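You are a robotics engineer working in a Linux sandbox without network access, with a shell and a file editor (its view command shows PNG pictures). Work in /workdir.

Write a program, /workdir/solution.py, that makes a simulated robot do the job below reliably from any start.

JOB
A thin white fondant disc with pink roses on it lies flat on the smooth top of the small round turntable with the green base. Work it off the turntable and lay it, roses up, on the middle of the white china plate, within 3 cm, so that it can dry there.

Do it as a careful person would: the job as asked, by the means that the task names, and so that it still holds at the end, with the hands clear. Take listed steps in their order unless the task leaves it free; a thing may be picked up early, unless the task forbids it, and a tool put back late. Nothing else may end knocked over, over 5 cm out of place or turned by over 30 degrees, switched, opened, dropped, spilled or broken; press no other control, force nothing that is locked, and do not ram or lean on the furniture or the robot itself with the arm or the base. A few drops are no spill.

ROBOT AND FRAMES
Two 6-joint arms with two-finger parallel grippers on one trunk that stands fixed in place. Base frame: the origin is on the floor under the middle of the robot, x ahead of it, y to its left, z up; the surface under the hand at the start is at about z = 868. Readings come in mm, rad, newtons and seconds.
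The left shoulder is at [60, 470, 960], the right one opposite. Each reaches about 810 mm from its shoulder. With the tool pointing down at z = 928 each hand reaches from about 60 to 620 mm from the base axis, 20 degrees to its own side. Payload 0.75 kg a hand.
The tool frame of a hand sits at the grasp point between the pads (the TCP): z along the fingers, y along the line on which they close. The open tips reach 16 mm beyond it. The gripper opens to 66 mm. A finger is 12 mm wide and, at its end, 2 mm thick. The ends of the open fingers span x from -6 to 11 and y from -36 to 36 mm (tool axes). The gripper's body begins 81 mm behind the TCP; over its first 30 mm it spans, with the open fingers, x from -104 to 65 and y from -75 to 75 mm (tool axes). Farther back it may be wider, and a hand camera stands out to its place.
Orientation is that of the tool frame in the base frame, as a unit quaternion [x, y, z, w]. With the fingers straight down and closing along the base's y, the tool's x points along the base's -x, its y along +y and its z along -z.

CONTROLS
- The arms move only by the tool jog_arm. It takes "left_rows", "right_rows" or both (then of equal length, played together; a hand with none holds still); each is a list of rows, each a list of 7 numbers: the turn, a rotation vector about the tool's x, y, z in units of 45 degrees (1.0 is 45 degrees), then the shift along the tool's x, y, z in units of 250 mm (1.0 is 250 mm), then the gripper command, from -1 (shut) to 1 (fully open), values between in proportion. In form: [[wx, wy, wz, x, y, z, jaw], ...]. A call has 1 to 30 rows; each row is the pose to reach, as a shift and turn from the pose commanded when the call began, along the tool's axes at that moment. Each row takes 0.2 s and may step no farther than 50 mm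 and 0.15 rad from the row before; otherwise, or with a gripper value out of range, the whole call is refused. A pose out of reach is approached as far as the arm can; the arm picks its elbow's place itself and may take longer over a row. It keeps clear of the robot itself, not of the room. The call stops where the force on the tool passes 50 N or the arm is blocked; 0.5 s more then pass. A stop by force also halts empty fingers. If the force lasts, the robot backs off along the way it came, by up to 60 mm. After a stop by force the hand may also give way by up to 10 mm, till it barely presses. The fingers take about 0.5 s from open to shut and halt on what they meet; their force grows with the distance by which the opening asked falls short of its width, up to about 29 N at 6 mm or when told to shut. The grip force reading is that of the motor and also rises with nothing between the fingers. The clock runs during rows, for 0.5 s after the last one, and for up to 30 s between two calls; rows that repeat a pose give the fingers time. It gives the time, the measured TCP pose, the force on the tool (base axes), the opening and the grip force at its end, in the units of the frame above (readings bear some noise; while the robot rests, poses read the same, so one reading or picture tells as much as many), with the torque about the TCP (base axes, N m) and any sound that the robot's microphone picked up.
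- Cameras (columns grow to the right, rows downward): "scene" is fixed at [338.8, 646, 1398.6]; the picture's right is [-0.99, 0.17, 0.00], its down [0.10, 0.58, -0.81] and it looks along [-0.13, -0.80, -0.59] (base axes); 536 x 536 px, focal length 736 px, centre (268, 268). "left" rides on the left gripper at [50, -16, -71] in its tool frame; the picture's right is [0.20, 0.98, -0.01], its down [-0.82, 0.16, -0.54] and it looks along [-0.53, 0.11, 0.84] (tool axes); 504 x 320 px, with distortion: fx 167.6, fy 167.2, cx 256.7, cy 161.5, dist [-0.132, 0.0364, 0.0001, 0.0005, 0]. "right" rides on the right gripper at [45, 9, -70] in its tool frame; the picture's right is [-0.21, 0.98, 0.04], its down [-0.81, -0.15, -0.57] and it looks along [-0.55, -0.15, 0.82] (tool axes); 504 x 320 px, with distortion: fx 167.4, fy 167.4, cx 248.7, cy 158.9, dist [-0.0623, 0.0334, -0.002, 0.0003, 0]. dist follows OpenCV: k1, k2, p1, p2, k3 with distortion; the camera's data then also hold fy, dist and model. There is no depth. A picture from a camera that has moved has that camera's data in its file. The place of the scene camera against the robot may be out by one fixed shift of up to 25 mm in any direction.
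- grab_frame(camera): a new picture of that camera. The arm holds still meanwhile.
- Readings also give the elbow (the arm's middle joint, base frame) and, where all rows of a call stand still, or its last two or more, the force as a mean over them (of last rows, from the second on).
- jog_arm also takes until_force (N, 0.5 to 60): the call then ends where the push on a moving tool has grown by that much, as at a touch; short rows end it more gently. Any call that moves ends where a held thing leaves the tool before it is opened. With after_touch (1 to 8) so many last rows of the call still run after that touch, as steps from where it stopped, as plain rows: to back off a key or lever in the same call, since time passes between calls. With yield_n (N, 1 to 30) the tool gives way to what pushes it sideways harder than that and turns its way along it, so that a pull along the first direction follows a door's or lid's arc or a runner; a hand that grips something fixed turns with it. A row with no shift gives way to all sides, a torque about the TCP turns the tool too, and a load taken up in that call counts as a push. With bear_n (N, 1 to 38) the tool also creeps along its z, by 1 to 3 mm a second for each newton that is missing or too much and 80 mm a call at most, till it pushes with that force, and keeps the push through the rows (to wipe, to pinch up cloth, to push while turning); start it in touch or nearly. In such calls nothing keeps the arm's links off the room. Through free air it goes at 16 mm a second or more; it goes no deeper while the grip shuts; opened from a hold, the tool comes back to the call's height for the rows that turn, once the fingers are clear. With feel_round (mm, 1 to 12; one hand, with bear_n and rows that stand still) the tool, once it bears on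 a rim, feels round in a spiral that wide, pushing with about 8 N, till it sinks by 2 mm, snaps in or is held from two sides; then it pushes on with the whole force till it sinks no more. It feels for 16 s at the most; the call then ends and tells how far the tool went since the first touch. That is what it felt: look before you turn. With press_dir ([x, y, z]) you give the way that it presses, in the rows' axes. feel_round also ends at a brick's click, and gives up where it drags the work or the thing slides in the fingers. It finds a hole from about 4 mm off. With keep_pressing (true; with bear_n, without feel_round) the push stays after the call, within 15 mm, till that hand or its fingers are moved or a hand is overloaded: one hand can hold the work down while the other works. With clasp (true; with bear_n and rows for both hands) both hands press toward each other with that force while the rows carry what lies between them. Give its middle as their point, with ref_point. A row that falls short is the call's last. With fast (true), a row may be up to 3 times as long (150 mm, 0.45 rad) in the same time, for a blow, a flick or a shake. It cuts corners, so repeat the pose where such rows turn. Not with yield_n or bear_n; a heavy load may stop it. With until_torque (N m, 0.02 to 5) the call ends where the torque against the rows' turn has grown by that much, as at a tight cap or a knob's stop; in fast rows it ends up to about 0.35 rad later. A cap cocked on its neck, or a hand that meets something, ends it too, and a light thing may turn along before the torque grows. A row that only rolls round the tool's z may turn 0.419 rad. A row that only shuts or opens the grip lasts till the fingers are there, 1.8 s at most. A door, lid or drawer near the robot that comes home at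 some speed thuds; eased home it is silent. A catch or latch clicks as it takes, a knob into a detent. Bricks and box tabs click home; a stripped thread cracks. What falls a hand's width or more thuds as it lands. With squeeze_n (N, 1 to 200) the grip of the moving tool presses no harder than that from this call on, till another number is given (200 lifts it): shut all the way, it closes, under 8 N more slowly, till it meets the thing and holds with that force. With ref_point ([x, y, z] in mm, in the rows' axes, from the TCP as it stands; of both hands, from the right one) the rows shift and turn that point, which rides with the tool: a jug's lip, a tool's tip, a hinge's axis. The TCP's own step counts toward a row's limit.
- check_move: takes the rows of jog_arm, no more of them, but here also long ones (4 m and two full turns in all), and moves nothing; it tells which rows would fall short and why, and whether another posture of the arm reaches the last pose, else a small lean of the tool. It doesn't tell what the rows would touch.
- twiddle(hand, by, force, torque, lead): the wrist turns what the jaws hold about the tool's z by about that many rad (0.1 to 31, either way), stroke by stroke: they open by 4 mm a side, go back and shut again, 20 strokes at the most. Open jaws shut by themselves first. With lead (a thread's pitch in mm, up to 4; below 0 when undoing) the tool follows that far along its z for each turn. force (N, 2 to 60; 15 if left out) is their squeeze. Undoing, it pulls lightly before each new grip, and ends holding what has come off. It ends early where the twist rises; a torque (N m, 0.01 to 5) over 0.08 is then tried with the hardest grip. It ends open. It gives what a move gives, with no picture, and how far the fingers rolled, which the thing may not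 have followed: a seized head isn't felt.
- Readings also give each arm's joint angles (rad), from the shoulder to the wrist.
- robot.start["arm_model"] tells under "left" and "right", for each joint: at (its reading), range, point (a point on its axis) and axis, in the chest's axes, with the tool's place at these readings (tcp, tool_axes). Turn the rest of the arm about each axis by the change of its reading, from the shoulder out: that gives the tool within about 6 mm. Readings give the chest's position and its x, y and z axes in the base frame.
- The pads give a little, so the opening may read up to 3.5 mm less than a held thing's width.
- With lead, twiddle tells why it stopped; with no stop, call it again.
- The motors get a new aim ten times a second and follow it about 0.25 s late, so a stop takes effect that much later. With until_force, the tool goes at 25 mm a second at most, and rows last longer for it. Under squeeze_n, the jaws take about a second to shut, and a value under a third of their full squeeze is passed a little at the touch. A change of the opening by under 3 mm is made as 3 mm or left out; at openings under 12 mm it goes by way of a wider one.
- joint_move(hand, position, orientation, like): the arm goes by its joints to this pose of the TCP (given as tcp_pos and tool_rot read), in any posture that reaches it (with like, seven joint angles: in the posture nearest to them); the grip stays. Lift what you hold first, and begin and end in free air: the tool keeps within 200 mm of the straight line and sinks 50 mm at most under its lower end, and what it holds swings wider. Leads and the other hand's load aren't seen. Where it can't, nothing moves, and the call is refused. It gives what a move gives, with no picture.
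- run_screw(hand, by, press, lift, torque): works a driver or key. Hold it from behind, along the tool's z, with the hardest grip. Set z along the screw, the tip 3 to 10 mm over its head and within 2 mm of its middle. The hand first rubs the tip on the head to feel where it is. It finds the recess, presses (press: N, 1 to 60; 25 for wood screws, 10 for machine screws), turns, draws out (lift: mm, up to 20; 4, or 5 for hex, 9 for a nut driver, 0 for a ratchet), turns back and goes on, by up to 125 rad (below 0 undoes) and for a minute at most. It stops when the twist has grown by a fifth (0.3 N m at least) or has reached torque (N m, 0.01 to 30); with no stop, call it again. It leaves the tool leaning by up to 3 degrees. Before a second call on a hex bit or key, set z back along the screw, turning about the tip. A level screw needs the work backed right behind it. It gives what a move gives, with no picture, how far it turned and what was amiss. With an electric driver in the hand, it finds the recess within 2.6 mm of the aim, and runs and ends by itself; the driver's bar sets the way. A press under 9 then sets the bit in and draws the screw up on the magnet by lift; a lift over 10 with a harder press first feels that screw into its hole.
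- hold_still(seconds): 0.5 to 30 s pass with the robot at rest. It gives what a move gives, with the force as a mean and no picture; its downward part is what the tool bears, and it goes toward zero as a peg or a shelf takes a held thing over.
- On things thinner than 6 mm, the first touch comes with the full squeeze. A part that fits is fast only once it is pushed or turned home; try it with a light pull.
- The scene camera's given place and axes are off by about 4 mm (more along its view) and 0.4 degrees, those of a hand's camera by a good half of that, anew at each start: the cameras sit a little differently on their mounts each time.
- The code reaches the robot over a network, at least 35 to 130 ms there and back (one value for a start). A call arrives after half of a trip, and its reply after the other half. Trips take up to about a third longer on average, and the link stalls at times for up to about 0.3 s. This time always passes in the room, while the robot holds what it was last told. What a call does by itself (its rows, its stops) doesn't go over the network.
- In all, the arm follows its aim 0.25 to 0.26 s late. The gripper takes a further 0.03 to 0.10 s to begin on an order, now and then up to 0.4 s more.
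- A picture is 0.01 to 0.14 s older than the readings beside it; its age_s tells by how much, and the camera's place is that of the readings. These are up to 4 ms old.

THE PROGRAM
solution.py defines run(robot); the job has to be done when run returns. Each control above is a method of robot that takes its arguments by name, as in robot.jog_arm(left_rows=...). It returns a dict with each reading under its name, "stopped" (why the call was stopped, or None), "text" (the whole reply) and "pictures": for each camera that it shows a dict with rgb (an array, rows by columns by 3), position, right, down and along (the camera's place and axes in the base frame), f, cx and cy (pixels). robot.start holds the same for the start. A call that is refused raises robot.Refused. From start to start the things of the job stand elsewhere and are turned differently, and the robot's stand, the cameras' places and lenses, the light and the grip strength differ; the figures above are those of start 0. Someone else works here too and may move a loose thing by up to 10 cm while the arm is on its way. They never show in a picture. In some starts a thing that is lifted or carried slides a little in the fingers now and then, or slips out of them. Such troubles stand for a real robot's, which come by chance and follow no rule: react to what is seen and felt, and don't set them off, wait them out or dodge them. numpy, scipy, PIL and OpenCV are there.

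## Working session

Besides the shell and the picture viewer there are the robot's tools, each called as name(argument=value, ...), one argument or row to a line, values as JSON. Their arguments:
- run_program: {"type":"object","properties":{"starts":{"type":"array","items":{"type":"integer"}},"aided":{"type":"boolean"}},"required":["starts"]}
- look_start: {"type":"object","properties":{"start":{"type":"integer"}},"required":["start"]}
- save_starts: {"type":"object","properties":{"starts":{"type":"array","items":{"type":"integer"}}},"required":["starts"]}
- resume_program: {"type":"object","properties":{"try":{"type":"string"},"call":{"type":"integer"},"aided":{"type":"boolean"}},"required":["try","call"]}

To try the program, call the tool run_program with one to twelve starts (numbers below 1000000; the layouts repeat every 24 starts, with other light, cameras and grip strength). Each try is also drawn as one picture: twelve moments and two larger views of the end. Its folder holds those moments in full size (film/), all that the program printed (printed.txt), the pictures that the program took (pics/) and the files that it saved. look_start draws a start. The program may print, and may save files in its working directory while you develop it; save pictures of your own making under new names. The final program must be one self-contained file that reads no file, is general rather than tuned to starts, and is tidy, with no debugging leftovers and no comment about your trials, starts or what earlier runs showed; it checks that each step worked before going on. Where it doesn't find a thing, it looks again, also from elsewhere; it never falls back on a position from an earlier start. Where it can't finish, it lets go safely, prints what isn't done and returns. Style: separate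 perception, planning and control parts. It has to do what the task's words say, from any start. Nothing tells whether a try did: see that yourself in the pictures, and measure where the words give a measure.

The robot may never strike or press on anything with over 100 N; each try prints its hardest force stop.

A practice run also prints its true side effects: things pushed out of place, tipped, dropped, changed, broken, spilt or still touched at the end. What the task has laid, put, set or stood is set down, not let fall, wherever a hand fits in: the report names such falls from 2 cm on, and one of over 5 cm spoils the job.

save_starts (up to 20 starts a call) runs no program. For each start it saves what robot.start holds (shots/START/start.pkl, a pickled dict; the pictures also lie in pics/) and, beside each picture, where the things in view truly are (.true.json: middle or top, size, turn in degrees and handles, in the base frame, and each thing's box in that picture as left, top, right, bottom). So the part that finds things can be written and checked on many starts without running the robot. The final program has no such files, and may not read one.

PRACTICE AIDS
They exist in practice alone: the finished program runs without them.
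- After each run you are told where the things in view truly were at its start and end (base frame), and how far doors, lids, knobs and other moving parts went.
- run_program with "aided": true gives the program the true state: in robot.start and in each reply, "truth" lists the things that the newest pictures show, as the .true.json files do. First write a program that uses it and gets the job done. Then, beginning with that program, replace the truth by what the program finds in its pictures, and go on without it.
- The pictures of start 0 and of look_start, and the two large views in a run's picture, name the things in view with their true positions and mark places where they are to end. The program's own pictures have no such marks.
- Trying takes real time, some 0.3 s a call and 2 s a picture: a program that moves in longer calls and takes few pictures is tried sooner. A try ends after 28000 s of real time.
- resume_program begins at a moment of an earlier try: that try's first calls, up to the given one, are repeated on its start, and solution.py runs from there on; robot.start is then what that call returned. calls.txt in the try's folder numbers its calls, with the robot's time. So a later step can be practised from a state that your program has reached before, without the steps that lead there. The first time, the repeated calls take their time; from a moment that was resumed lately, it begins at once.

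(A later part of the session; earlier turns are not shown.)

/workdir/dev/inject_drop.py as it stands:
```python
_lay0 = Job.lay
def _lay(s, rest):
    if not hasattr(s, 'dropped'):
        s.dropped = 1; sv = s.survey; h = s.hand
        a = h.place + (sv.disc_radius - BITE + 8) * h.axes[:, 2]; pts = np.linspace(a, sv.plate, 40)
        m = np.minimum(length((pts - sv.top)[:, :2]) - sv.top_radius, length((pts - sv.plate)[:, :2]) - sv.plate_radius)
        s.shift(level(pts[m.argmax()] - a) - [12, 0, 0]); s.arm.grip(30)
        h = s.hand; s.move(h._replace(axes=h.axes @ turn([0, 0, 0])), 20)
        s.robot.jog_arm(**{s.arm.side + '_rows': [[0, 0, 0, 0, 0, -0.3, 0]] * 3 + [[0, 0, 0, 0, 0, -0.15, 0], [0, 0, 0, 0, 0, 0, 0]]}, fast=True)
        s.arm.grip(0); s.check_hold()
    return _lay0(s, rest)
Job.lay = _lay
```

```bash
cd /workdir && cat src/40_ctl.py
```

```text
# ---------------------------------------------------------------------------
# Control
# ---------------------------------------------------------------------------

class Setback(Exception):
    """A step did not work; the job takes a fresh look and goes on from there."""

    allowed = 12   # so many of one kind, before the job is given up


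class OutOfReach(Setback):
    """The working arm cannot do a step; the other one may."""

    allowed = 4


class Mismatch(Setback):
    """What is seen or felt does not agree with the survey."""

    allowed = 2


class Arm:
    """One arm, moved along paths of joint angles.

    A joint comes to rest short of its aim by its slack, and under it by its sag; both grow with its
    load. They are learnt from every move, as is the offset of the aim that the motors hold.
    """

    SAG = np.array([0, 17, 12, 0, 0, 0]) / 1000
    SLACK, SLACK_PER_LOAD = np.array([2.8, 8, 3, 2, 4, 3.5]) / 1000, 0.011
    OFFSET_SPREAD = np.array([3, 3, 4, 0.008, 0.008, 0.008])

    def __init__(self, robot, side):
        self.robot, self.side = robot, side
        self.linkage = Linkage(robot.start, side)
        self.belief = Belief(sag=(self.SAG, [0.003] * 6), slack=(self.SLACK, 0.6 * self.SLACK),
                             offset=(0, self.OFFSET_SPREAD))
        self._read(robot.start)
        self.aim, self.wanted_gap = self.angles - 0.6 * self._lags(self.angles, 0), FULL_GAP

    def _read(self, reply):
        axes = Rotation.from_quat(reply[self.side + "_tool_rot"]).as_matrix()
        pose = Pose(reply[self.side + "_tcp_pos"] + axes @ TIPS, axes)
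        rounded = np.array(reply[self.side + "_joint angles"])[self.linkage.joints]
        exact = self.linkage.angles_for(pose, rounded)
        self.angles = rounded if exact is None else exact
        self.gap = reply[self.side + "_finger_gap"]

    def grip(self, gap, **options):
        """Open or shut the fingers to that gap, with the arm at rest."""
        self.wanted_gap = gap
        self._jog([self.aim] * 3, **options)

    def follow(self, path, learn=True):
        """Pass through the joint angles of the path; raises Setback if the arm is stopped."""
        stations, ways = [self.angles], []
        for angles in path:
            moves = np.abs(angles - stations[-1]) > 0.0008
            ways.append(np.sign(angles - stations[-1]) * moves)
            stations.append(np.where(moves, angles, stations[-1]))
        last_way = np.zeros(len(self.angles))
        for way in ways:
            last_way = np.where(way, way, last_way)
        aims, way = [], last_way
        for station, next_way in zip(stations[::-1], [last_way] + ways[::-1]):
            way = np.where(next_way, next_way, way)
            aims.insert(0, np.where(way, station - self._lags(station, way), self.aim))
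        self._jog(aims)
        if learn:
            self._learn(last_way * (last_way * (self.angles - stations[0]) > 0.002))

    def try_to_reach(self, pose):
        """Go straight to a pose, as read, in free air; tells whether the arm got there."""
        with contextlib.suppress(Setback):
            self.follow(straight_path(self.linkage, pose, self.angles, 30))
            return True
        return False

    def draw_back(self):
        """Take the hand out of the way and of the view."""
        pose = idle_pose(self.linkage)
        if not self.try_to_reach(pose):
            self.try_to_reach(pose._replace(axes=self.linkage.pose(self.angles).axes))

    def swing(self, angles):
        """Go by the joints to these angles, into another posture."""
        pose, like = self.linkage.pose(angles), np.zeros(7)
        like[self.linkage.joints] = angles
        self._call(self.robot.joint_move, angles, hand=self.side, like=like.tolist(),
                   position=tcp_of(pose).tolist(),
                   orientation=Rotation.from_matrix(pose.axes).as_quat().tolist())
        self.belief.forget("offset", 0.3 * self.OFFSET_SPREAD)

    def _lags(self, angles, ways):
        """How far the joints rest from their aims after they have turned these ways."""
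        loads = self.linkage.loads(angles)
        slacks = self.belief["slack"] + self.SLACK_PER_LOAD * np.abs(loads)
        return self.belief["sag"] * loads - ways * slacks

    def _learn(self, ways):
        """Learn from where the joints that have turned these ways have come to rest."""
        _, points, hinges = self.linkage.forward(self.aim)
        slopes = np.hstack([np.cross(hinges, self.linkage.hand.place - points), hinges]).T

        def aim():
            return self.aim + np.linalg.solve(slopes, self.belief["offset"])

        def misses():
            return ways * (aim() + self._lags(self.angles, ways) - self.angles) / 0.0022

        self.belief.loosen("offset", 0.11 * self.OFFSET_SPREAD)
        self.belief.loosen("slack", 0.0004)
        self.belief.fit(misses)
        self.aim = aim()
        self.belief["offset"][:] = 0

    def _jog(self, aims, **options):
        steps = [self.aim]
        for aim in aims:
            distance, angle = separation(self.linkage.pose(steps[-1]), self.linkage.pose(aim))
            steps.extend(np.linspace(steps[-1], aim, 2 + int(max(distance / 44, angle / 0.13)))[1:])
        for first in range(1, len(steps), 30):
            part, origin = steps[first:first + 30], self.linkage.pose(self.aim)
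            rows = [[*(turn_vector(origin.axes.T @ pose.axes) / (np.pi / 4)).tolist(),
                     *(origin.axes.T @ (tcp_of(pose) - tcp_of(origin)) / 250).tolist(),
                     2 * self.wanted_gap / FULL_GAP - 1] for pose in map(self.linkage.pose, part)]
            self._call(self.robot.jog_arm, part[-1], **{self.side + "_rows": rows}, **options)

    def _call(self, control, aim, **arguments):
        try:
            reply = control(**arguments)
        except self.robot.Refused as refusal:
            raise Setback(f"a move of the {self.side} arm was refused: {refusal}") from refusal
        self._read(reply)
        self.aim = aim
        strayed = separation(self.linkage.pose(aim), self.linkage.pose(self.angles))[0] > 45
        if reply["stopped"] or strayed or "out of reach" in reply["text"]:
            self.aim = self.angles - self._lags(self.angles, 0)
            self.belief.forget("offset", 3 * self.OFFSET_SPREAD)
            if "left the tool" in reply["text"]:
                raise Setback("the disc has slipped from the fingers")
            if reply["stopped"]:
                raise Mismatch(f"the {self.side} arm met something")
            raise Setback(f"the {self.side} arm fell short of its aim")


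def tcp_of(pose):
    return pose.place - pose.axes @ TIPS


def straight_path(model, end, angles, step):
    """Joint angles along the straight way to a pose, in steps that shorten at its end.

    model, a Linkage or a Survey, tells which pose goes with which angles.
    """
    start = model.pose(angles)
    distance, angle = separation(start, end)
    count = int(np.pi / 2 * max(distance, 250 * angle) / step) + 1
    path = []
    for share in np.sin(np.pi / 2 * np.arange(1, count + 1) / count):
        angles = model.angles_for(between(start, end, share), angles)
        if angles is None:
            raise Setback("a pose is out of the arm's reach")
        path.append(angles)
    return path
```

```bash
cd /workdir && cat src/50_job.py
```

```text
# ---------------------------------------------------------------------------
# The job
# ---------------------------------------------------------------------------

STEPS = 22       # at most
SQUEEZE = 6.0    # N
CENTRED = 26.0   # the disc is left where it lies if it is this near the plate's middle

Sighting = namedtuple("Sighting", "by_hand by_either")   # the names of the things seen


class Job:
    def __init__(self, robot):
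        self.robot = robot
        self.arms = [Arm(robot, side) for side in ("left", "right")]
        self.arm = self.survey = self.grasp = None
        self.chosen_for = None   # the rest of the disc for which the arm was chosen
        self.felt = None         # the rest whose height its fingertips have felt
        self.hover = RAKE_HOVER
        self.tried = []          # the grasps used so far, for taking and for laying

    def do(self):
        """Work till the disc lies on the plate's middle; raises Setback if that fails."""
        self.find_things()
        setbacks = []
        for _ in range(STEPS):
            try:
                if self.next_step():
                    return
            except Setback as setback:
                print("Setback:", setback)
                setbacks.append(setback)
                self.back_off()
                if list(map(type, setbacks)).count(type(setback)) > setback.allowed:
                    break
                self.recover(setback, stuck=list(map(str, setbacks[-3:])) == 3 * [str(setback)])
        self.let_go()
        raise Setback("the disc is not on the middle of the plate")

    def recover(self, setback, stuck):
        """Change arms if this one does not get on, or survey anew if the survey seems wrong."""
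        if stuck or isinstance(setback, OutOfReach):
            self.let_go()
            self.use_arm(self.other(self.arm))
        elif isinstance(setback, Mismatch) and not self.holds():
            self.arm.draw_back()
            with contextlib.suppress(Setback):
                if self.survey.rest == "top":
                    self.find_things()

    def next_step(self):
        """Do what the disc's place calls for; tells whether it lies where it should."""
        survey = self.survey
        if self.holds():
            self.lay("plate")
            return False
        self.find_disc()
        if survey.rest == "plate" and length(survey.seat) < CENTRED:
            return True
        self.choose_arm()
        self.come_near()
        if survey.rest == "plate":
            self.rake(lambda: survey.plate)
        else:
            self.bring_to_rim()
            self.take()
        return False

    # Looking and moving

    def picture(self, camera):
        return Picture(self.robot.grab_frame(camera=camera)["pictures"][camera])

    def look(self, fingers=False):
        """Bring the survey up to date; tells what was seen."""
        by_scene = self.survey.see_from_scene(self.picture("scene"))
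        picture = self.picture(self.arm.side)
        if fingers:
            self.survey.see_fingers(picture, self.arm.angles, self.arm.gap)
        by_hand = self.survey.see_from_hand(picture, self.arm.angles)
        return Sighting(by_hand, by_hand | by_scene)

    def glance(self, within=7):
        """Look, and make sure that the disc, if it shows, is in its place."""
        expected, sighting = self.survey.disc, self.look()
        if length(level(self.survey.disc - expected)) > within:
            raise Setback("the disc is not where it was expected")
        return sighting

    def watch(self, within=7):
        """As glance, but the disc has to show, and the hand's camera has to see where it is."""
        sighting = self.glance(within)
        if "disc" not in sighting.by_either or not sighting.by_hand & {"disc", self.survey.rest}:
            raise Setback("the cameras have lost sight of the disc")

    def check_seat(self):
        if not self.survey.sure_of_seat:
            raise Setback("no picture has shown how far the disc is from the rim")

    @property
    def hand(self):
        return self.survey.pose(self.arm.angles)

    def tip_height(self):
        return self.survey.hover(fingertips(self.hand, self.arm.gap))

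    def move(self, pose, step=28):
        """Go straight to a true pose, by at most step mm in a row."""
        self.arm.follow(straight_path(self.survey, pose, self.arm.angles, step))

    def shift(self, vector, step=28):
        self.move(self.hand._replace(place=self.hand.place + vector), step)

    def reach(self, pose, bend=1):
        """Go to a true pose in free air, with the wrist bent to that side."""
        if bend * self.arm.angles[4] < 0:
            angles = plan_swing(self.survey, pose, self.arm.angles)
            if angles is None:
                raise Setback("the wrist has no room to bend over")
            self.arm.swing(angles)
        self.move(pose)

    def back_off(self):
        """Draw the fingers out along their length and raise them, as far as the arm can."""
        clear = self.survey.height("top") + 65
        with contextlib.suppress(Setback):
            if self.hand.place[2] < clear - 25:
                self.shift(-30 * self.hand.axes[:, 2], 10)
        with contextlib.suppress(Setback):
            if self.hand.place[2] < clear - 5:
                self.shift((clear - self.hand.place[2]) * UP, 15)

    # Finding

    def find_things(self):
        """Find the disc, the turntable and the plate in a picture that bears out their rims."""
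        height = min(arm.linkage.hand.place[2] for arm in self.arms) - 130
        for arm, picture in self.overviews():
            sight = first_sight(picture, height)
            if sight is None:
                continue
            survey = Survey(sight)
            if arm:
                survey.use_arm(arm.linkage, arm.angles)
                survey.see_from_hand(picture, arm.angles)
            else:
                survey.see_from_scene(picture)
            if survey.sure_of_seat and survey.support["plate"] >= WELL_SEEN:
                self.survey, self.arm, self.chosen_for, self.felt = survey, arm, None, None
                self.choose_arm()
                return
        raise Setback("the disc, the turntable and the plate were not all found")

    def overviews(self):
        """Pictures of the workplace from one place after another, each with its arm, if any."""
        yield None, self.picture("scene")
        for arm in self.arms:
            arm.draw_back()
        for arm in 2 * self.arms:
            yield None, self.picture("scene")
            for pose in overview_poses(arm.linkage):
                if arm.try_to_reach(pose):
                    yield arm, self.picture(arm.side)
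            arm.draw_back()

    def choose_arm(self):
        """Work with the arm nearest to the disc, each time that it is found on another rest."""
        nearest = min(self.arms, key=lambda arm: length(arm.linkage.shoulder - self.survey.disc))
        if self.chosen_for != self.survey.rest and nearest is not self.arm:
            self.use_arm(nearest)
        self.chosen_for = self.survey.rest

    def other(self, arm):
        return self.arms[1 - self.arms.index(arm)]

    def use_arm(self, arm):
        self.arm, self.felt, self.hover = arm, None, RAKE_HOVER
        self.survey.use_arm(arm.linkage, arm.angles)
        self.other(arm).draw_back()

    def look_around(self, spot, distance):
        """Look at a spot from one side after another; yields what is seen from each."""
        for facing in np.radians([180, 135, 225]):
            pose = plan_view(self.survey, spot, distance, self.arm.angles, facing)
            if pose is not None:
                self.reach(pose)
                yield self.look(fingers=True)

    def find_disc(self):
        """Look for the disc from where the hand is, then from over the turntable and the plate."""
        survey = self.survey
        spots = survey.disc, (survey.top + survey.plate) / 2, survey.plate
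        sightings = itertools.chain([self.look()], *(self.look_around(spot, 160) for spot in spots))
        if not any("disc" in sighting.by_either and survey.sure_of_seat for sighting in sightings):
            raise Mismatch("the disc and what it lies on are not to be seen")

    def come_near(self):
        """Bring the hand down over the disc, no farther at a time than its camera bears out."""
        if self.arm.gap < 20:
            self.arm.grip(FULL_GAP)
        distances = (100, 50) if self.survey.hand_placed else (160, 100, 50)
        for distance in distances[:-1] if self.survey.rest == "table" else distances:
            sightings = self.look_around(self.survey.disc, distance)
            if not any("disc" in sighting.by_hand for sighting in sightings):
                raise OutOfReach("the hand's camera gets no view of the disc")

    # Raking

    def bring_to_rim(self):
        """Rake the disc till it overhangs where this hand, or else the other one, can take it."""
        survey, angles = self.survey, self.arm.angles
        overhangs = survey.overhang > BITE + 3
        if overhangs and plan_grasp(survey, angles, raked=True)[0] < 8:
            return
        grasp = plan_grasp(survey, angles, raked=False)[1]
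        if grasp is None and (overhangs or survey.rest == "table"):
            raise OutOfReach(f"the hand cannot take the disc from the {survey.rest} to the plate")
        from_other = heading_of(survey.top - self.other(self.arm).linkage.shoulder)
        heading = grasp.heading if grasp else from_other / 2
        spins = survey.rest == "top" and free_spin(survey, rim_spot(survey, heading)) > MOST_SPIN
        if spins and plan_raking(survey, survey.top, angles) is not None:
            self.rake(lambda: survey.top)
        self.rake(lambda: rim_spot(survey, heading))

    def rake(self, goal):
        """Slide the disc by its edge to goal(), with two fingertips that clear what it lies on."""
        survey = self.survey
        way, distance = unit(level(goal() - survey.disc)), rake_distance(survey)
        axes = plan_raking(survey, goal(), self.arm.angles)
        if axes is None:
            raise OutOfReach("the disc's far side is out of reach")

        def behind(height):
            return hovering(survey, survey.disc - (distance + RUN_UP) * way, axes, height)

        self.check_seat()
        self.arm.grip(rake_gap(survey))
        if self.felt != survey.rest:
            self.feel_ground(behind(0).place, axes)
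        for height, step in ((22, 24), (9, 12), (self.hover, 4)):
            self.move(behind(height), step)
            survey.note_stir()
            self.watch()
        trim = 0.0
        for number in range(15):
            push = plan_stroke(survey, goal(), way, 13 if number else 2)
            if push is None:
                break
            height = self.hover + trim
            self.stroke(push, distance * way, axes, height)
            trim = np.clip(0.7 * (height - self.tip_height()), -1.3, 1.3)
        self.shift(-6 * way + 4 * UP, 5)
        self.shift(55 * UP)

    def stroke(self, push, lead, axes, height):
        """Push the disc, whose middle lies lead ahead of the fingertips, and see that it slid.

        They go lower after passing over its edge, and higher after dragging the turntable round.
        """
        survey = self.survey
        aim, yaw = survey.disc + push, survey.disc_yaw
        self.move(hovering(survey, aim - lead, axes, height), 5)
        survey.note_stir(push)
        self.watch(within=20)
        slip = level(survey.disc - lead - self.hand.place)
        if slip @ unit(lead) < -6 or (aim - survey.disc) @ unit(push) > 2 + 0.6 * length(push):
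            self.hover = max(self.hover - 0.4, 0)
            raise Setback("the disc did not go along with the fingertips")
        if length(slip) > 6:
            raise Setback("the disc has strayed from the fingertips")
        if abs(survey.disc_yaw - yaw) > 0.06 and self.tip_height() < self.hover - 0.3:
            self.hover = min(self.hover, RAKE_HOVER) + 0.6

    def feel_ground(self, near, axes):
        """Lower the fingertips beside the disc till they stand, to learn their true height."""
        survey = self.survey
        for height in (24, 8):
            near = plan_feeling(survey, axes, near, self.arm.angles)
            if near is None:
                raise OutOfReach("no spot beside the disc is in reach")
            self.move(hovering(survey, near, axes, height), height)
            self.glance()
        start, heights = self.hand, [self.tip_height()]
        stations = [survey.angles_for(Pose(start.place - (heights[0] + depth) * UP, start.axes),
                                      self.arm.angles) for depth in (2.5, 6, 9.5, 13)]
        for angles in itertools.takewhile(lambda station: station is not None, stations):
            self.arm.follow([angles], learn=False)
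            survey.note_stir()
            self.glance()
            heights.append(self.tip_height())
            if heights[-2] - heights[-1] < 0.7:
                survey.note_touch(self.arm.angles, self.arm.gap)
                self.felt = survey.rest
                self.shift(20 * UP, 10)
                return
        raise Setback("the fingertips did not come to stand beside the disc")

    # Taking and laying

    def take(self):
        """Take the overhanging disc by its faces and lift it."""
        survey = self.survey
        self.watch()
        grasp = plan_grasp(survey, self.arm.angles, raked=True, tried=self.tried)[1]
        if grasp is None or survey.overhang < BITE:
            raise Setback("the disc does not overhang where the hand can take it")
        self.tried.append(grasp)
        self.reach(taking_poses(survey, grasp, survey.disc)["high"], grasp.bend)
        self.arm.grip(TAKE_GAP)
        self.watch()
        for name, step in (("above", 20), ("before", 12), ("under", 6)):
            self.check_seat()
            self.move(taking_poses(survey, grasp, survey.disc)[name], step)
            self.glance()
        poses = taking_poses(survey, grasp, survey.disc)
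        self.move(poses["tilted"], 5)
        survey.held, self.grasp = True, grasp
        self.arm.grip(0, squeeze_n=SQUEEZE)
        self.check_hold()
        self.move(poses["lifted"], 8)

    def holds(self):
        self.survey.held = self.survey.held and 0.5 < self.arm.gap < 2 * DISC_THICKNESS
        return self.survey.held

    def check_hold(self):
        if not self.holds():
            raise Setback("the disc is not between the fingers")

    def lay(self, rest):
        """Carry the disc to that rest, land its far edge there and let the near edge down."""
        survey, tried = self.survey, self.tried
        self.look()
        for name, step in (("high", 24), ("above", 12), ("landed", 5)):
            if name != "landed":
                grasp = plan_laying(survey, self.grasp, rest, self.arm.angles, tried)[1]
            if grasp is None:
                raise OutOfReach(f"the {rest} is out of reach")
            self.tried = tried + [grasp]
            planned = laying_poses(survey, grasp, rest)[name]
            self.move(planned, step)
            self.check_hold()
            seen = self.look().by_either
            poses = laying_poses(survey, grasp, rest)
            if rest not in seen or separation(planned, poses[name])[0] > 8:
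                raise Setback(f"the {rest} is not where it was expected")
        self.arm.grip(LOOSE_GAP)
        for name, step in dict(steep=12, rolling=18, rolled=18, out=5, away=15).items():
            self.move(poses[name], step)

    def let_go(self):
        """Put a disc that is still held back on the turntable, or else down where the hand is."""
        with contextlib.suppress(Setback):
            if self.holds():
                self.lay("top")
        with contextlib.suppress(Setback):
            if self.holds():
                edge = self.hand.place + (2 * self.survey.disc_radius - BITE) * self.hand.axes[:, 2]
                self.shift((self.survey.height(self.survey.rest_under(edge)) + 2 - edge[2]) * UP, 5)
                self.arm.grip(LOOSE_GAP)
        self.back_off()


def run(robot):
    try:
        Job(robot).do()
        print("The disc lies on the middle of the plate.")
    except Setback as setback:
        print("Not done:", setback)
```

```bash
cd /workdir && sed -n 318,379p src/20_est.py && sed -n 1,14p src/30_plan.py && dev/build.sh dev "$(cat dev/inject_drop.py)"
```

```text
        self.belief.restore(before)
        return surprise

    def _choose(self, view, marks, usual, unusual):
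        """Adopt the usual belief, unless clearly more points of the rims bear out the other."""
        supports = []
        for supposed in (usual, unusual):
            self.belief.restore(supposed)
            supports.append(sum(len(rim.angles) for rim in self._fit(view, marks)))
        self.belief.restore(unusual if supports[1] > supports[0] + 10 else usual)

    def _fit(self, view, marks):
        """Fit the disc's marks first, then the rims too, sought within ever narrower windows."""
        prior, rims = self.belief.save(), []

        def misses():
            return self._misses(view.aimed(), marks, rims)

        self.belief.fit(misses, prior, outlier=np.inf)
        for window in view.windows:
            rims = self._measure_rims(view, window)
            self.belief.fit(misses, prior, outlier=1.0)
        rims = [self._confirmed(view.aimed(), rim) for rim in self._measure_rims(view, 4)]
        self.belief.fit(misses, prior)
        return rims

    def _misses(self, picture, marks, rims):
        axes = disc_axes(self.disc_radius, self.disc_yaw)
        expected = picture.project(self.disc + MARKS[marks.numbers] @ axes)
        of_rims = [self._rim_misses(picture, rim) / RIM_NOISE[rim.thing] for rim in rims]
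        return np.concatenate([(expected - marks.pixels).ravel() / marks.noise, *of_rims])

    def _measure_rims(self, view, window):
        """The plate's rim, the far rim of the turntable's top and, when near, its guide rings."""
        picture = view.aimed()
        rings = TOP_RINGS if window < 5 and length(picture.place - self.top) < 300 else ()
        rims = []
        for name, share in [("plate", 1), ("top", 1)] + [("top", ring) for ring in rings]:
            centre, radius = self.belief[name][:3], share * self.belief[name][3]
            angles = np.linspace(0, 2 * np.pi, int(72 * share), endpoint=False)
            points = circle(centre, radius, angles)
            usable = length((points - self.disc)[:, :2]) > self.disc_radius + 10
            if name == "top" and share == 1:
                usable &= ((points - picture.place) * unit(points - centre)).sum(1) > -8
            found = measure_rim(picture, centre, radius, angles[usable], window,
                                darkest=0.6 if share < 1 else view.darkest, line=share < 1)
            rims.append(Rim(name, share, *found))
        return rims

    def _rim_misses(self, picture, rim):
        thing = self.belief[rim.thing]
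        expected = picture.project(circle(thing[:3], rim.share * thing[3], rim.angles))
        return ((expected - rim.pixels) * rim.normals).sum(1)

    def _confirmed(self, picture, rim):
        """The points that lie on the rim's circle; none unless they are many and most."""
        keep = np.abs(self._rim_misses(picture, rim)) < 1.1
        keep &= keep.sum() >= max(7, 0.55 * len(keep))
        return rim._replace(angles=rim.angles[keep], pixels=rim.pixels[keep],
                            normals=rim.normals[keep])


# ---------------------------------------------------------------------------
# Planning
# ---------------------------------------------------------------------------

RAKE_HOVER = 1.5         # the raking fingertips' height over what the disc lies on
RUN_UP = 9.0             # their distance from the disc as they come down
MOST_SPIN = 0.6          # a push that could spin the turntable farther goes by way of its middle
RAKE_ROOM = {"top": 33.0, "plate": 22.0}   # needed beside their rims by fingers on the table
OVERHANG = 0.62          # wanted of the disc over the rim of its rest, in its radii
BITE = 14.0              # how far the fingers reach over the disc's faces
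SLIDE_ON = 4.0           # how far it slides ahead as it comes off the lower finger
TAKE_GAP, LOOSE_GAP = 34.0, 46.0
TAKE_PITCHES = (27, 0), (34, 0.7), (41, 2.6)    # degrees under the level, and the cost of each
LEAVE_PITCHES = (52, 0), (45, 0.7), (38, 2.6)
```

run_program(
  starts=[7,16,18,23,12],
)

```text
start 7: the program ran to its end; ended at 394 s after 346 calls; force stops 0; side effects: none; picture: runs/031_start7/film.png
truly, at the start (base frame, mm): pink rose topper middle [423.0, -139.0, 904.0], turned -149.0 degrees; side plate middle [410.0, 112.0, 862.0], turned 110.0 degrees; turntable plate middle [409.0, -160.0, 896.0], turned to 0.0 degrees (shut 0.0, open 360.0); icing turntable middle [409.0, -160.0, 871.0], turned -89.0 degrees; washing-up liquid middle [548.0, -419.0, 963.0], turned 113.0 degrees; green liner brush middle [602.0, -265.0, 856.0], turned -176.0 degrees; orange wash brush middle [608.0, -307.0, 856.0], turned -180.0 degrees; pink dusting brush middle [615.0, -350.0, 855.0], turned 176.0 degrees; purple paintbrush middle [624.0, -21.0, 855.0], turned -55.0 degrees; gold dust pan middle [683.0, -140.0, 858.0], turned -112.0 degrees; plain topper middle [696.0, -36.0, 854.0], turned -118.0 degrees; part-painted topper middle [638.0, 52.0, 854.0], turned -39.0 degrees
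truly, at the end (base frame, mm): pink rose topper middle [420.0, 111.0, 860.0], turned -148.0 degrees; side plate middle [410.0, 112.0, 862.0], turned 110.0 degrees; turntable plate middle [409.0, -160.0, 896.0], turned to 5.9 degrees (shut 0.0, open 360.0); icing turntable middle [409.0, -160.0, 871.0], turned -89.0 degrees; purple paintbrush middle [624.0, -21.0, 855.0], turned -55.0 degrees; paint palette middle [689.0, 174.0, 859.0], turned -89.0 degrees; plain topper middle [696.0, -36.0, 854.0], turned -118.0 degrees; fondant lump middle [579.0, 394.0, 862.0]; gold dust pan middle [683.0, -140.0, 858.0], turned -112.0 degrees; stick dish middle [692.0, 335.0, 856.0], turned -37.0 degrees; green liner brush middle [602.0, -265.0, 856.0], turned -176.0 degrees
truly, parts that move: turntable plate turns from 0 (shut) to 360 (open) degrees: 0 at the start, 0 to 6 on the way, 5.9 at the end
Setback: the disc is not between the fingers
Setback: the disc does not overhang where the hand can take it
Setback: the disc does not overhang where the hand can take it
Setback: the disc does not overhang where the hand can take it
Setback: the disc is not between the fingers
Setback: the disc does not overhang where the hand can take it
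Setback: the disc is not between the fingers
The disc lies on the middle of the plate.

start 16: the program ran to its end; ended at 230 s after 198 calls; force stops 0; side effects: none; picture: runs/031_start16/film.png
truly, at the start (base frame, mm): pink rose topper middle [410.0, -192.0, 956.0], turned -98.0 degrees; side plate middle [408.0, 40.0, 913.0], turned -44.0 degrees; turntable plate middle [391.0, -226.0, 948.0], turned to -0.0 degrees (shut 0.0, open 360.0); icing turntable middle [391.0, -226.0, 922.0], turned -94.0 degrees; green liner brush middle [578.0, -353.0, 907.0], turned 179.0 degrees; orange wash brush middle [580.0, -397.0, 907.0], turned 175.0 degrees; purple paintbrush middle [625.0, -105.0, 907.0], turned -61.0 degrees; pink dusting brush middle [582.0, -442.0, 907.0], turned 171.0 degrees; part-painted topper middle [643.0, -35.0, 905.0], turned -94.0 degrees; plain topper middle [702.0, -122.0, 905.0], turned -97.0 degrees; gold dust pan middle [732.0, -269.0, 909.0], turned -120.0 degrees; yellow lid middle [759.0, -183.0, 938.0], turned -85.0 degrees; gel colour pot middle [759.0, -183.0, 922.0], turned -85.0 degrees
truly, at the end (base frame, mm): pink rose topper middle [413.0, 40.0, 912.0], turned -87.0 degrees; side plate middle [408.0, 40.0, 913.0], turned -44.0 degrees; turntable plate middle [391.0, -226.0, 948.0], turned to -2.6 degrees (shut 0.0, open 360.0); icing turntable middle [391.0, -226.0, 922.0], turned -94.0 degrees; part-painted topper middle [643.0, -35.0, 905.0], turned -94.0 degrees; purple paintbrush middle [625.0, -105.0, 907.0], turned -61.0 degrees; paint palette middle [710.0, 87.0, 910.0], turned -94.0 degrees; fondant lump middle [619.0, 323.0, 914.0]; pink lid middle [754.0, -38.0, 938.0],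 turned -145.0 degrees; gel colour pot middle [754.0, -38.0, 922.0], turned -145.0 degrees; green liner brush middle [578.0, -353.0, 907.0], turned 179.0 degrees
truly, parts that move: turntable plate turns from 0 (shut) to 360 (open) degrees: -0 at the start, -2.9 to 0.1 on the way, -2.6 at the end
Setback: the disc is not where it was expected
Setback: the disc is not between the fingers
The disc lies on the middle of the plate.

start 18: the program ran to its end; ended at 192 s after 163 calls; force stops 0; side effects: none; picture: runs/031_start18/film.png
truly, at the start (base frame, mm): pink rose topper middle [417.0, -168.0, 1033.0], turned -90.0 degrees; side plate middle [475.0, 121.0, 985.0], turned -63.0 degrees; turntable plate middle [434.0, -149.0, 1024.0], turned to -0.0 degrees (shut 0.0, open 360.0); icing turntable middle [434.0, -149.0, 995.0], turned -95.0 degrees; green liner brush middle [639.0, -292.0, 977.0], turned 178.0 degrees; orange wash brush middle [640.0, -341.0, 977.0], turned 174.0 degrees; washing-up liquid middle [621.0, 313.0, 1100.0], turned -42.0 degrees; pink dusting brush middle [642.0, -390.0, 977.0], turned 170.0 degrees; part-painted topper middle [670.0, 110.0, 976.0], turned -77.0 degrees; purple paintbrush middle [694.0, -18.0, 977.0], turned -62.0 degrees
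truly, at the end (base frame, mm): pink rose topper middle [475.0, 122.0, 983.0], turned -41.0 degrees; side plate middle [475.0, 121.0, 985.0], turned -63.0 degrees; turntable plate middle [434.0, -149.0, 1024.0], turned to -6.7 degrees (shut 0.0, open 360.0); icing turntable middle [434.0, -149.0, 995.0], turned -95.0 degrees; part-painted topper middle [670.0, 110.0, 976.0], turned -77.0 degrees; purple paintbrush middle [694.0, -18.0, 977.0], turned -62.0 degrees; washing-up liquid middle [621.0, 313.0, 1100.0], turned -42.0 degrees; plain topper middle [755.0, 4.0, 976.0], turned -94.0 degrees; paint palette middle [799.0, 211.0, 982.0], turned -112.0 degrees; green liner brush middle [639.0, -292.0, 977.0], turned 178.0 degrees; gold dust pan middle [819.0, -117.0, 980.0], turned -97.0 degrees; pink lid middle [862.0, 0.0, 1011.0], turned -69.0 degrees; gel colour pot middle [862.0, 0.0, 994.0], turned -69.0 degrees
truly, parts that move: turntable plate turns from 0 (shut) to 360 (open) degrees: -0 at the start, -6.7 to 2.7 on the way, -6.7 at the end
Setback: the disc is not between the fingers
The disc lies on the middle of the plate.

start 23: the program ran to its end; ended at 207 s after 182 calls; force stops 0; side effects: none; picture: runs/031_start23/film.png
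truly, at the start (base frame, mm): pink rose topper middle [543.0, -288.0, 942.0], turned -109.0 degrees; side plate middle [494.0, 65.0, 895.0], turned 89.0 degrees; turntable plate middle [548.0, -265.0, 934.0], turned to 0.0 degrees (shut 0.0, open 360.0); icing turntable middle [548.0, -265.0, 906.0], turned -84.0 degrees; washing-up liquid middle [598.0, -466.0, 1000.0], turned -117.0 degrees
truly, at the end (base frame, mm): pink rose topper middle [496.0, 65.0, 894.0], turned -97.0 degrees; side plate middle [494.0, 65.0, 895.0], turned 89.0 degrees; turntable plate middle [548.0, -265.0, 934.0], turned to -0.9 degrees (shut 0.0, open 360.0); icing turntable middle [548.0, -265.0, 906.0], turned -84.0 degrees; part-painted topper middle [751.0, 11.0, 887.0], turned -84.0 degrees; purple paintbrush middle [775.0, -93.0, 889.0], turned -51.0 degrees; plain topper middle [830.0, -25.0, 887.0], turned -50.0 degrees; paint palette middle [823.0, 149.0, 893.0], turned -89.0 degrees; fondant lump middle [691.0, 363.0, 897.0]
truly, parts that move: turntable plate turns from 0 (shut) to 360 (open) degrees: 0 at the start, -0.9 to 0.2 on the way, -0.9 at the end
Setback: the disc is not between the fingers
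The disc lies on the middle of the plate.

start 12: the program ran to its end; ended at 144 s after 141 calls; force stops 0; side effects: none; picture: runs/031_start12/film.png
truly, at the start (base frame, mm): pink rose topper middle [422.0, -118.0, 826.0], turned 109.0 degrees; side plate middle [357.0, 107.0, 790.0], turned 145.0 degrees; turntable plate middle [393.0, -130.0, 819.0], turned to 0.0 degrees (shut 0.0, open 360.0); icing turntable middle [393.0, -130.0, 798.0], turned -91.0 degrees; part-painted topper middle [566.0, 110.0, 783.0], turned -114.0 degrees; green liner brush middle [577.0, -241.0, 785.0], turned -178.0 degrees; orange wash brush middle [582.0, -283.0, 785.0], turned 178.0 degrees; pink dusting brush middle [587.0, -325.0, 785.0], turned 174.0 degrees; plain topper middle [626.0, 51.0, 783.0], turned -87.0 degrees; purple paintbrush middle [609.0, -3.0, 785.0], turned -58.0 degrees; paint palette middle [679.0, 185.0, 788.0], turned -91.0 degrees; fondant lump middle [580.0, 404.0, 792.0]
truly, at the end (base frame, mm): pink rose topper middle [360.0, 107.0, 789.0], turned 174.0 degrees; side plate middle [357.0, 107.0, 790.0], turned 145.0 degrees; turntable plate middle [393.0, -130.0, 819.0], turned to 4.2 degrees (shut 0.0, open 360.0); icing turntable middle [393.0, -130.0, 798.0], turned -91.0 degrees; part-painted topper middle [566.0, 110.0, 783.0], turned -114.0 degrees; purple paintbrush middle [609.0, -3.0, 785.0], turned -58.0 degrees; plain topper middle [626.0, 51.0, 783.0], turned -87.0 degrees; paint palette middle [679.0, 185.0, 788.0], turned -91.0 degrees; green liner brush middle [577.0, -241.0, 785.0], turned -178.0 degrees; pink lid middle [737.0, 39.0, 812.0], turned -64.0 degrees; gel colour pot middle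 [737.0, 39.0, 798.0], turned -64.0 degrees; gold dust pan middle [693.0, -125.0, 787.0], turned -100.0 degrees; fondant lump middle [580.0, 404.0, 792.0]; green lid middle [733.0, -35.0, 812.0], turned -127.0 degrees
truly, parts that move: turntable plate turns from 0 (shut) to 360 (open) degrees: 0 at the start, 0 to 9.6 on the way, 4.2 at the end
Setback: the disc did not go along with the fingertips
Setback: a pose is out of the arm's reach
The disc lies on the middle of the plate.
```

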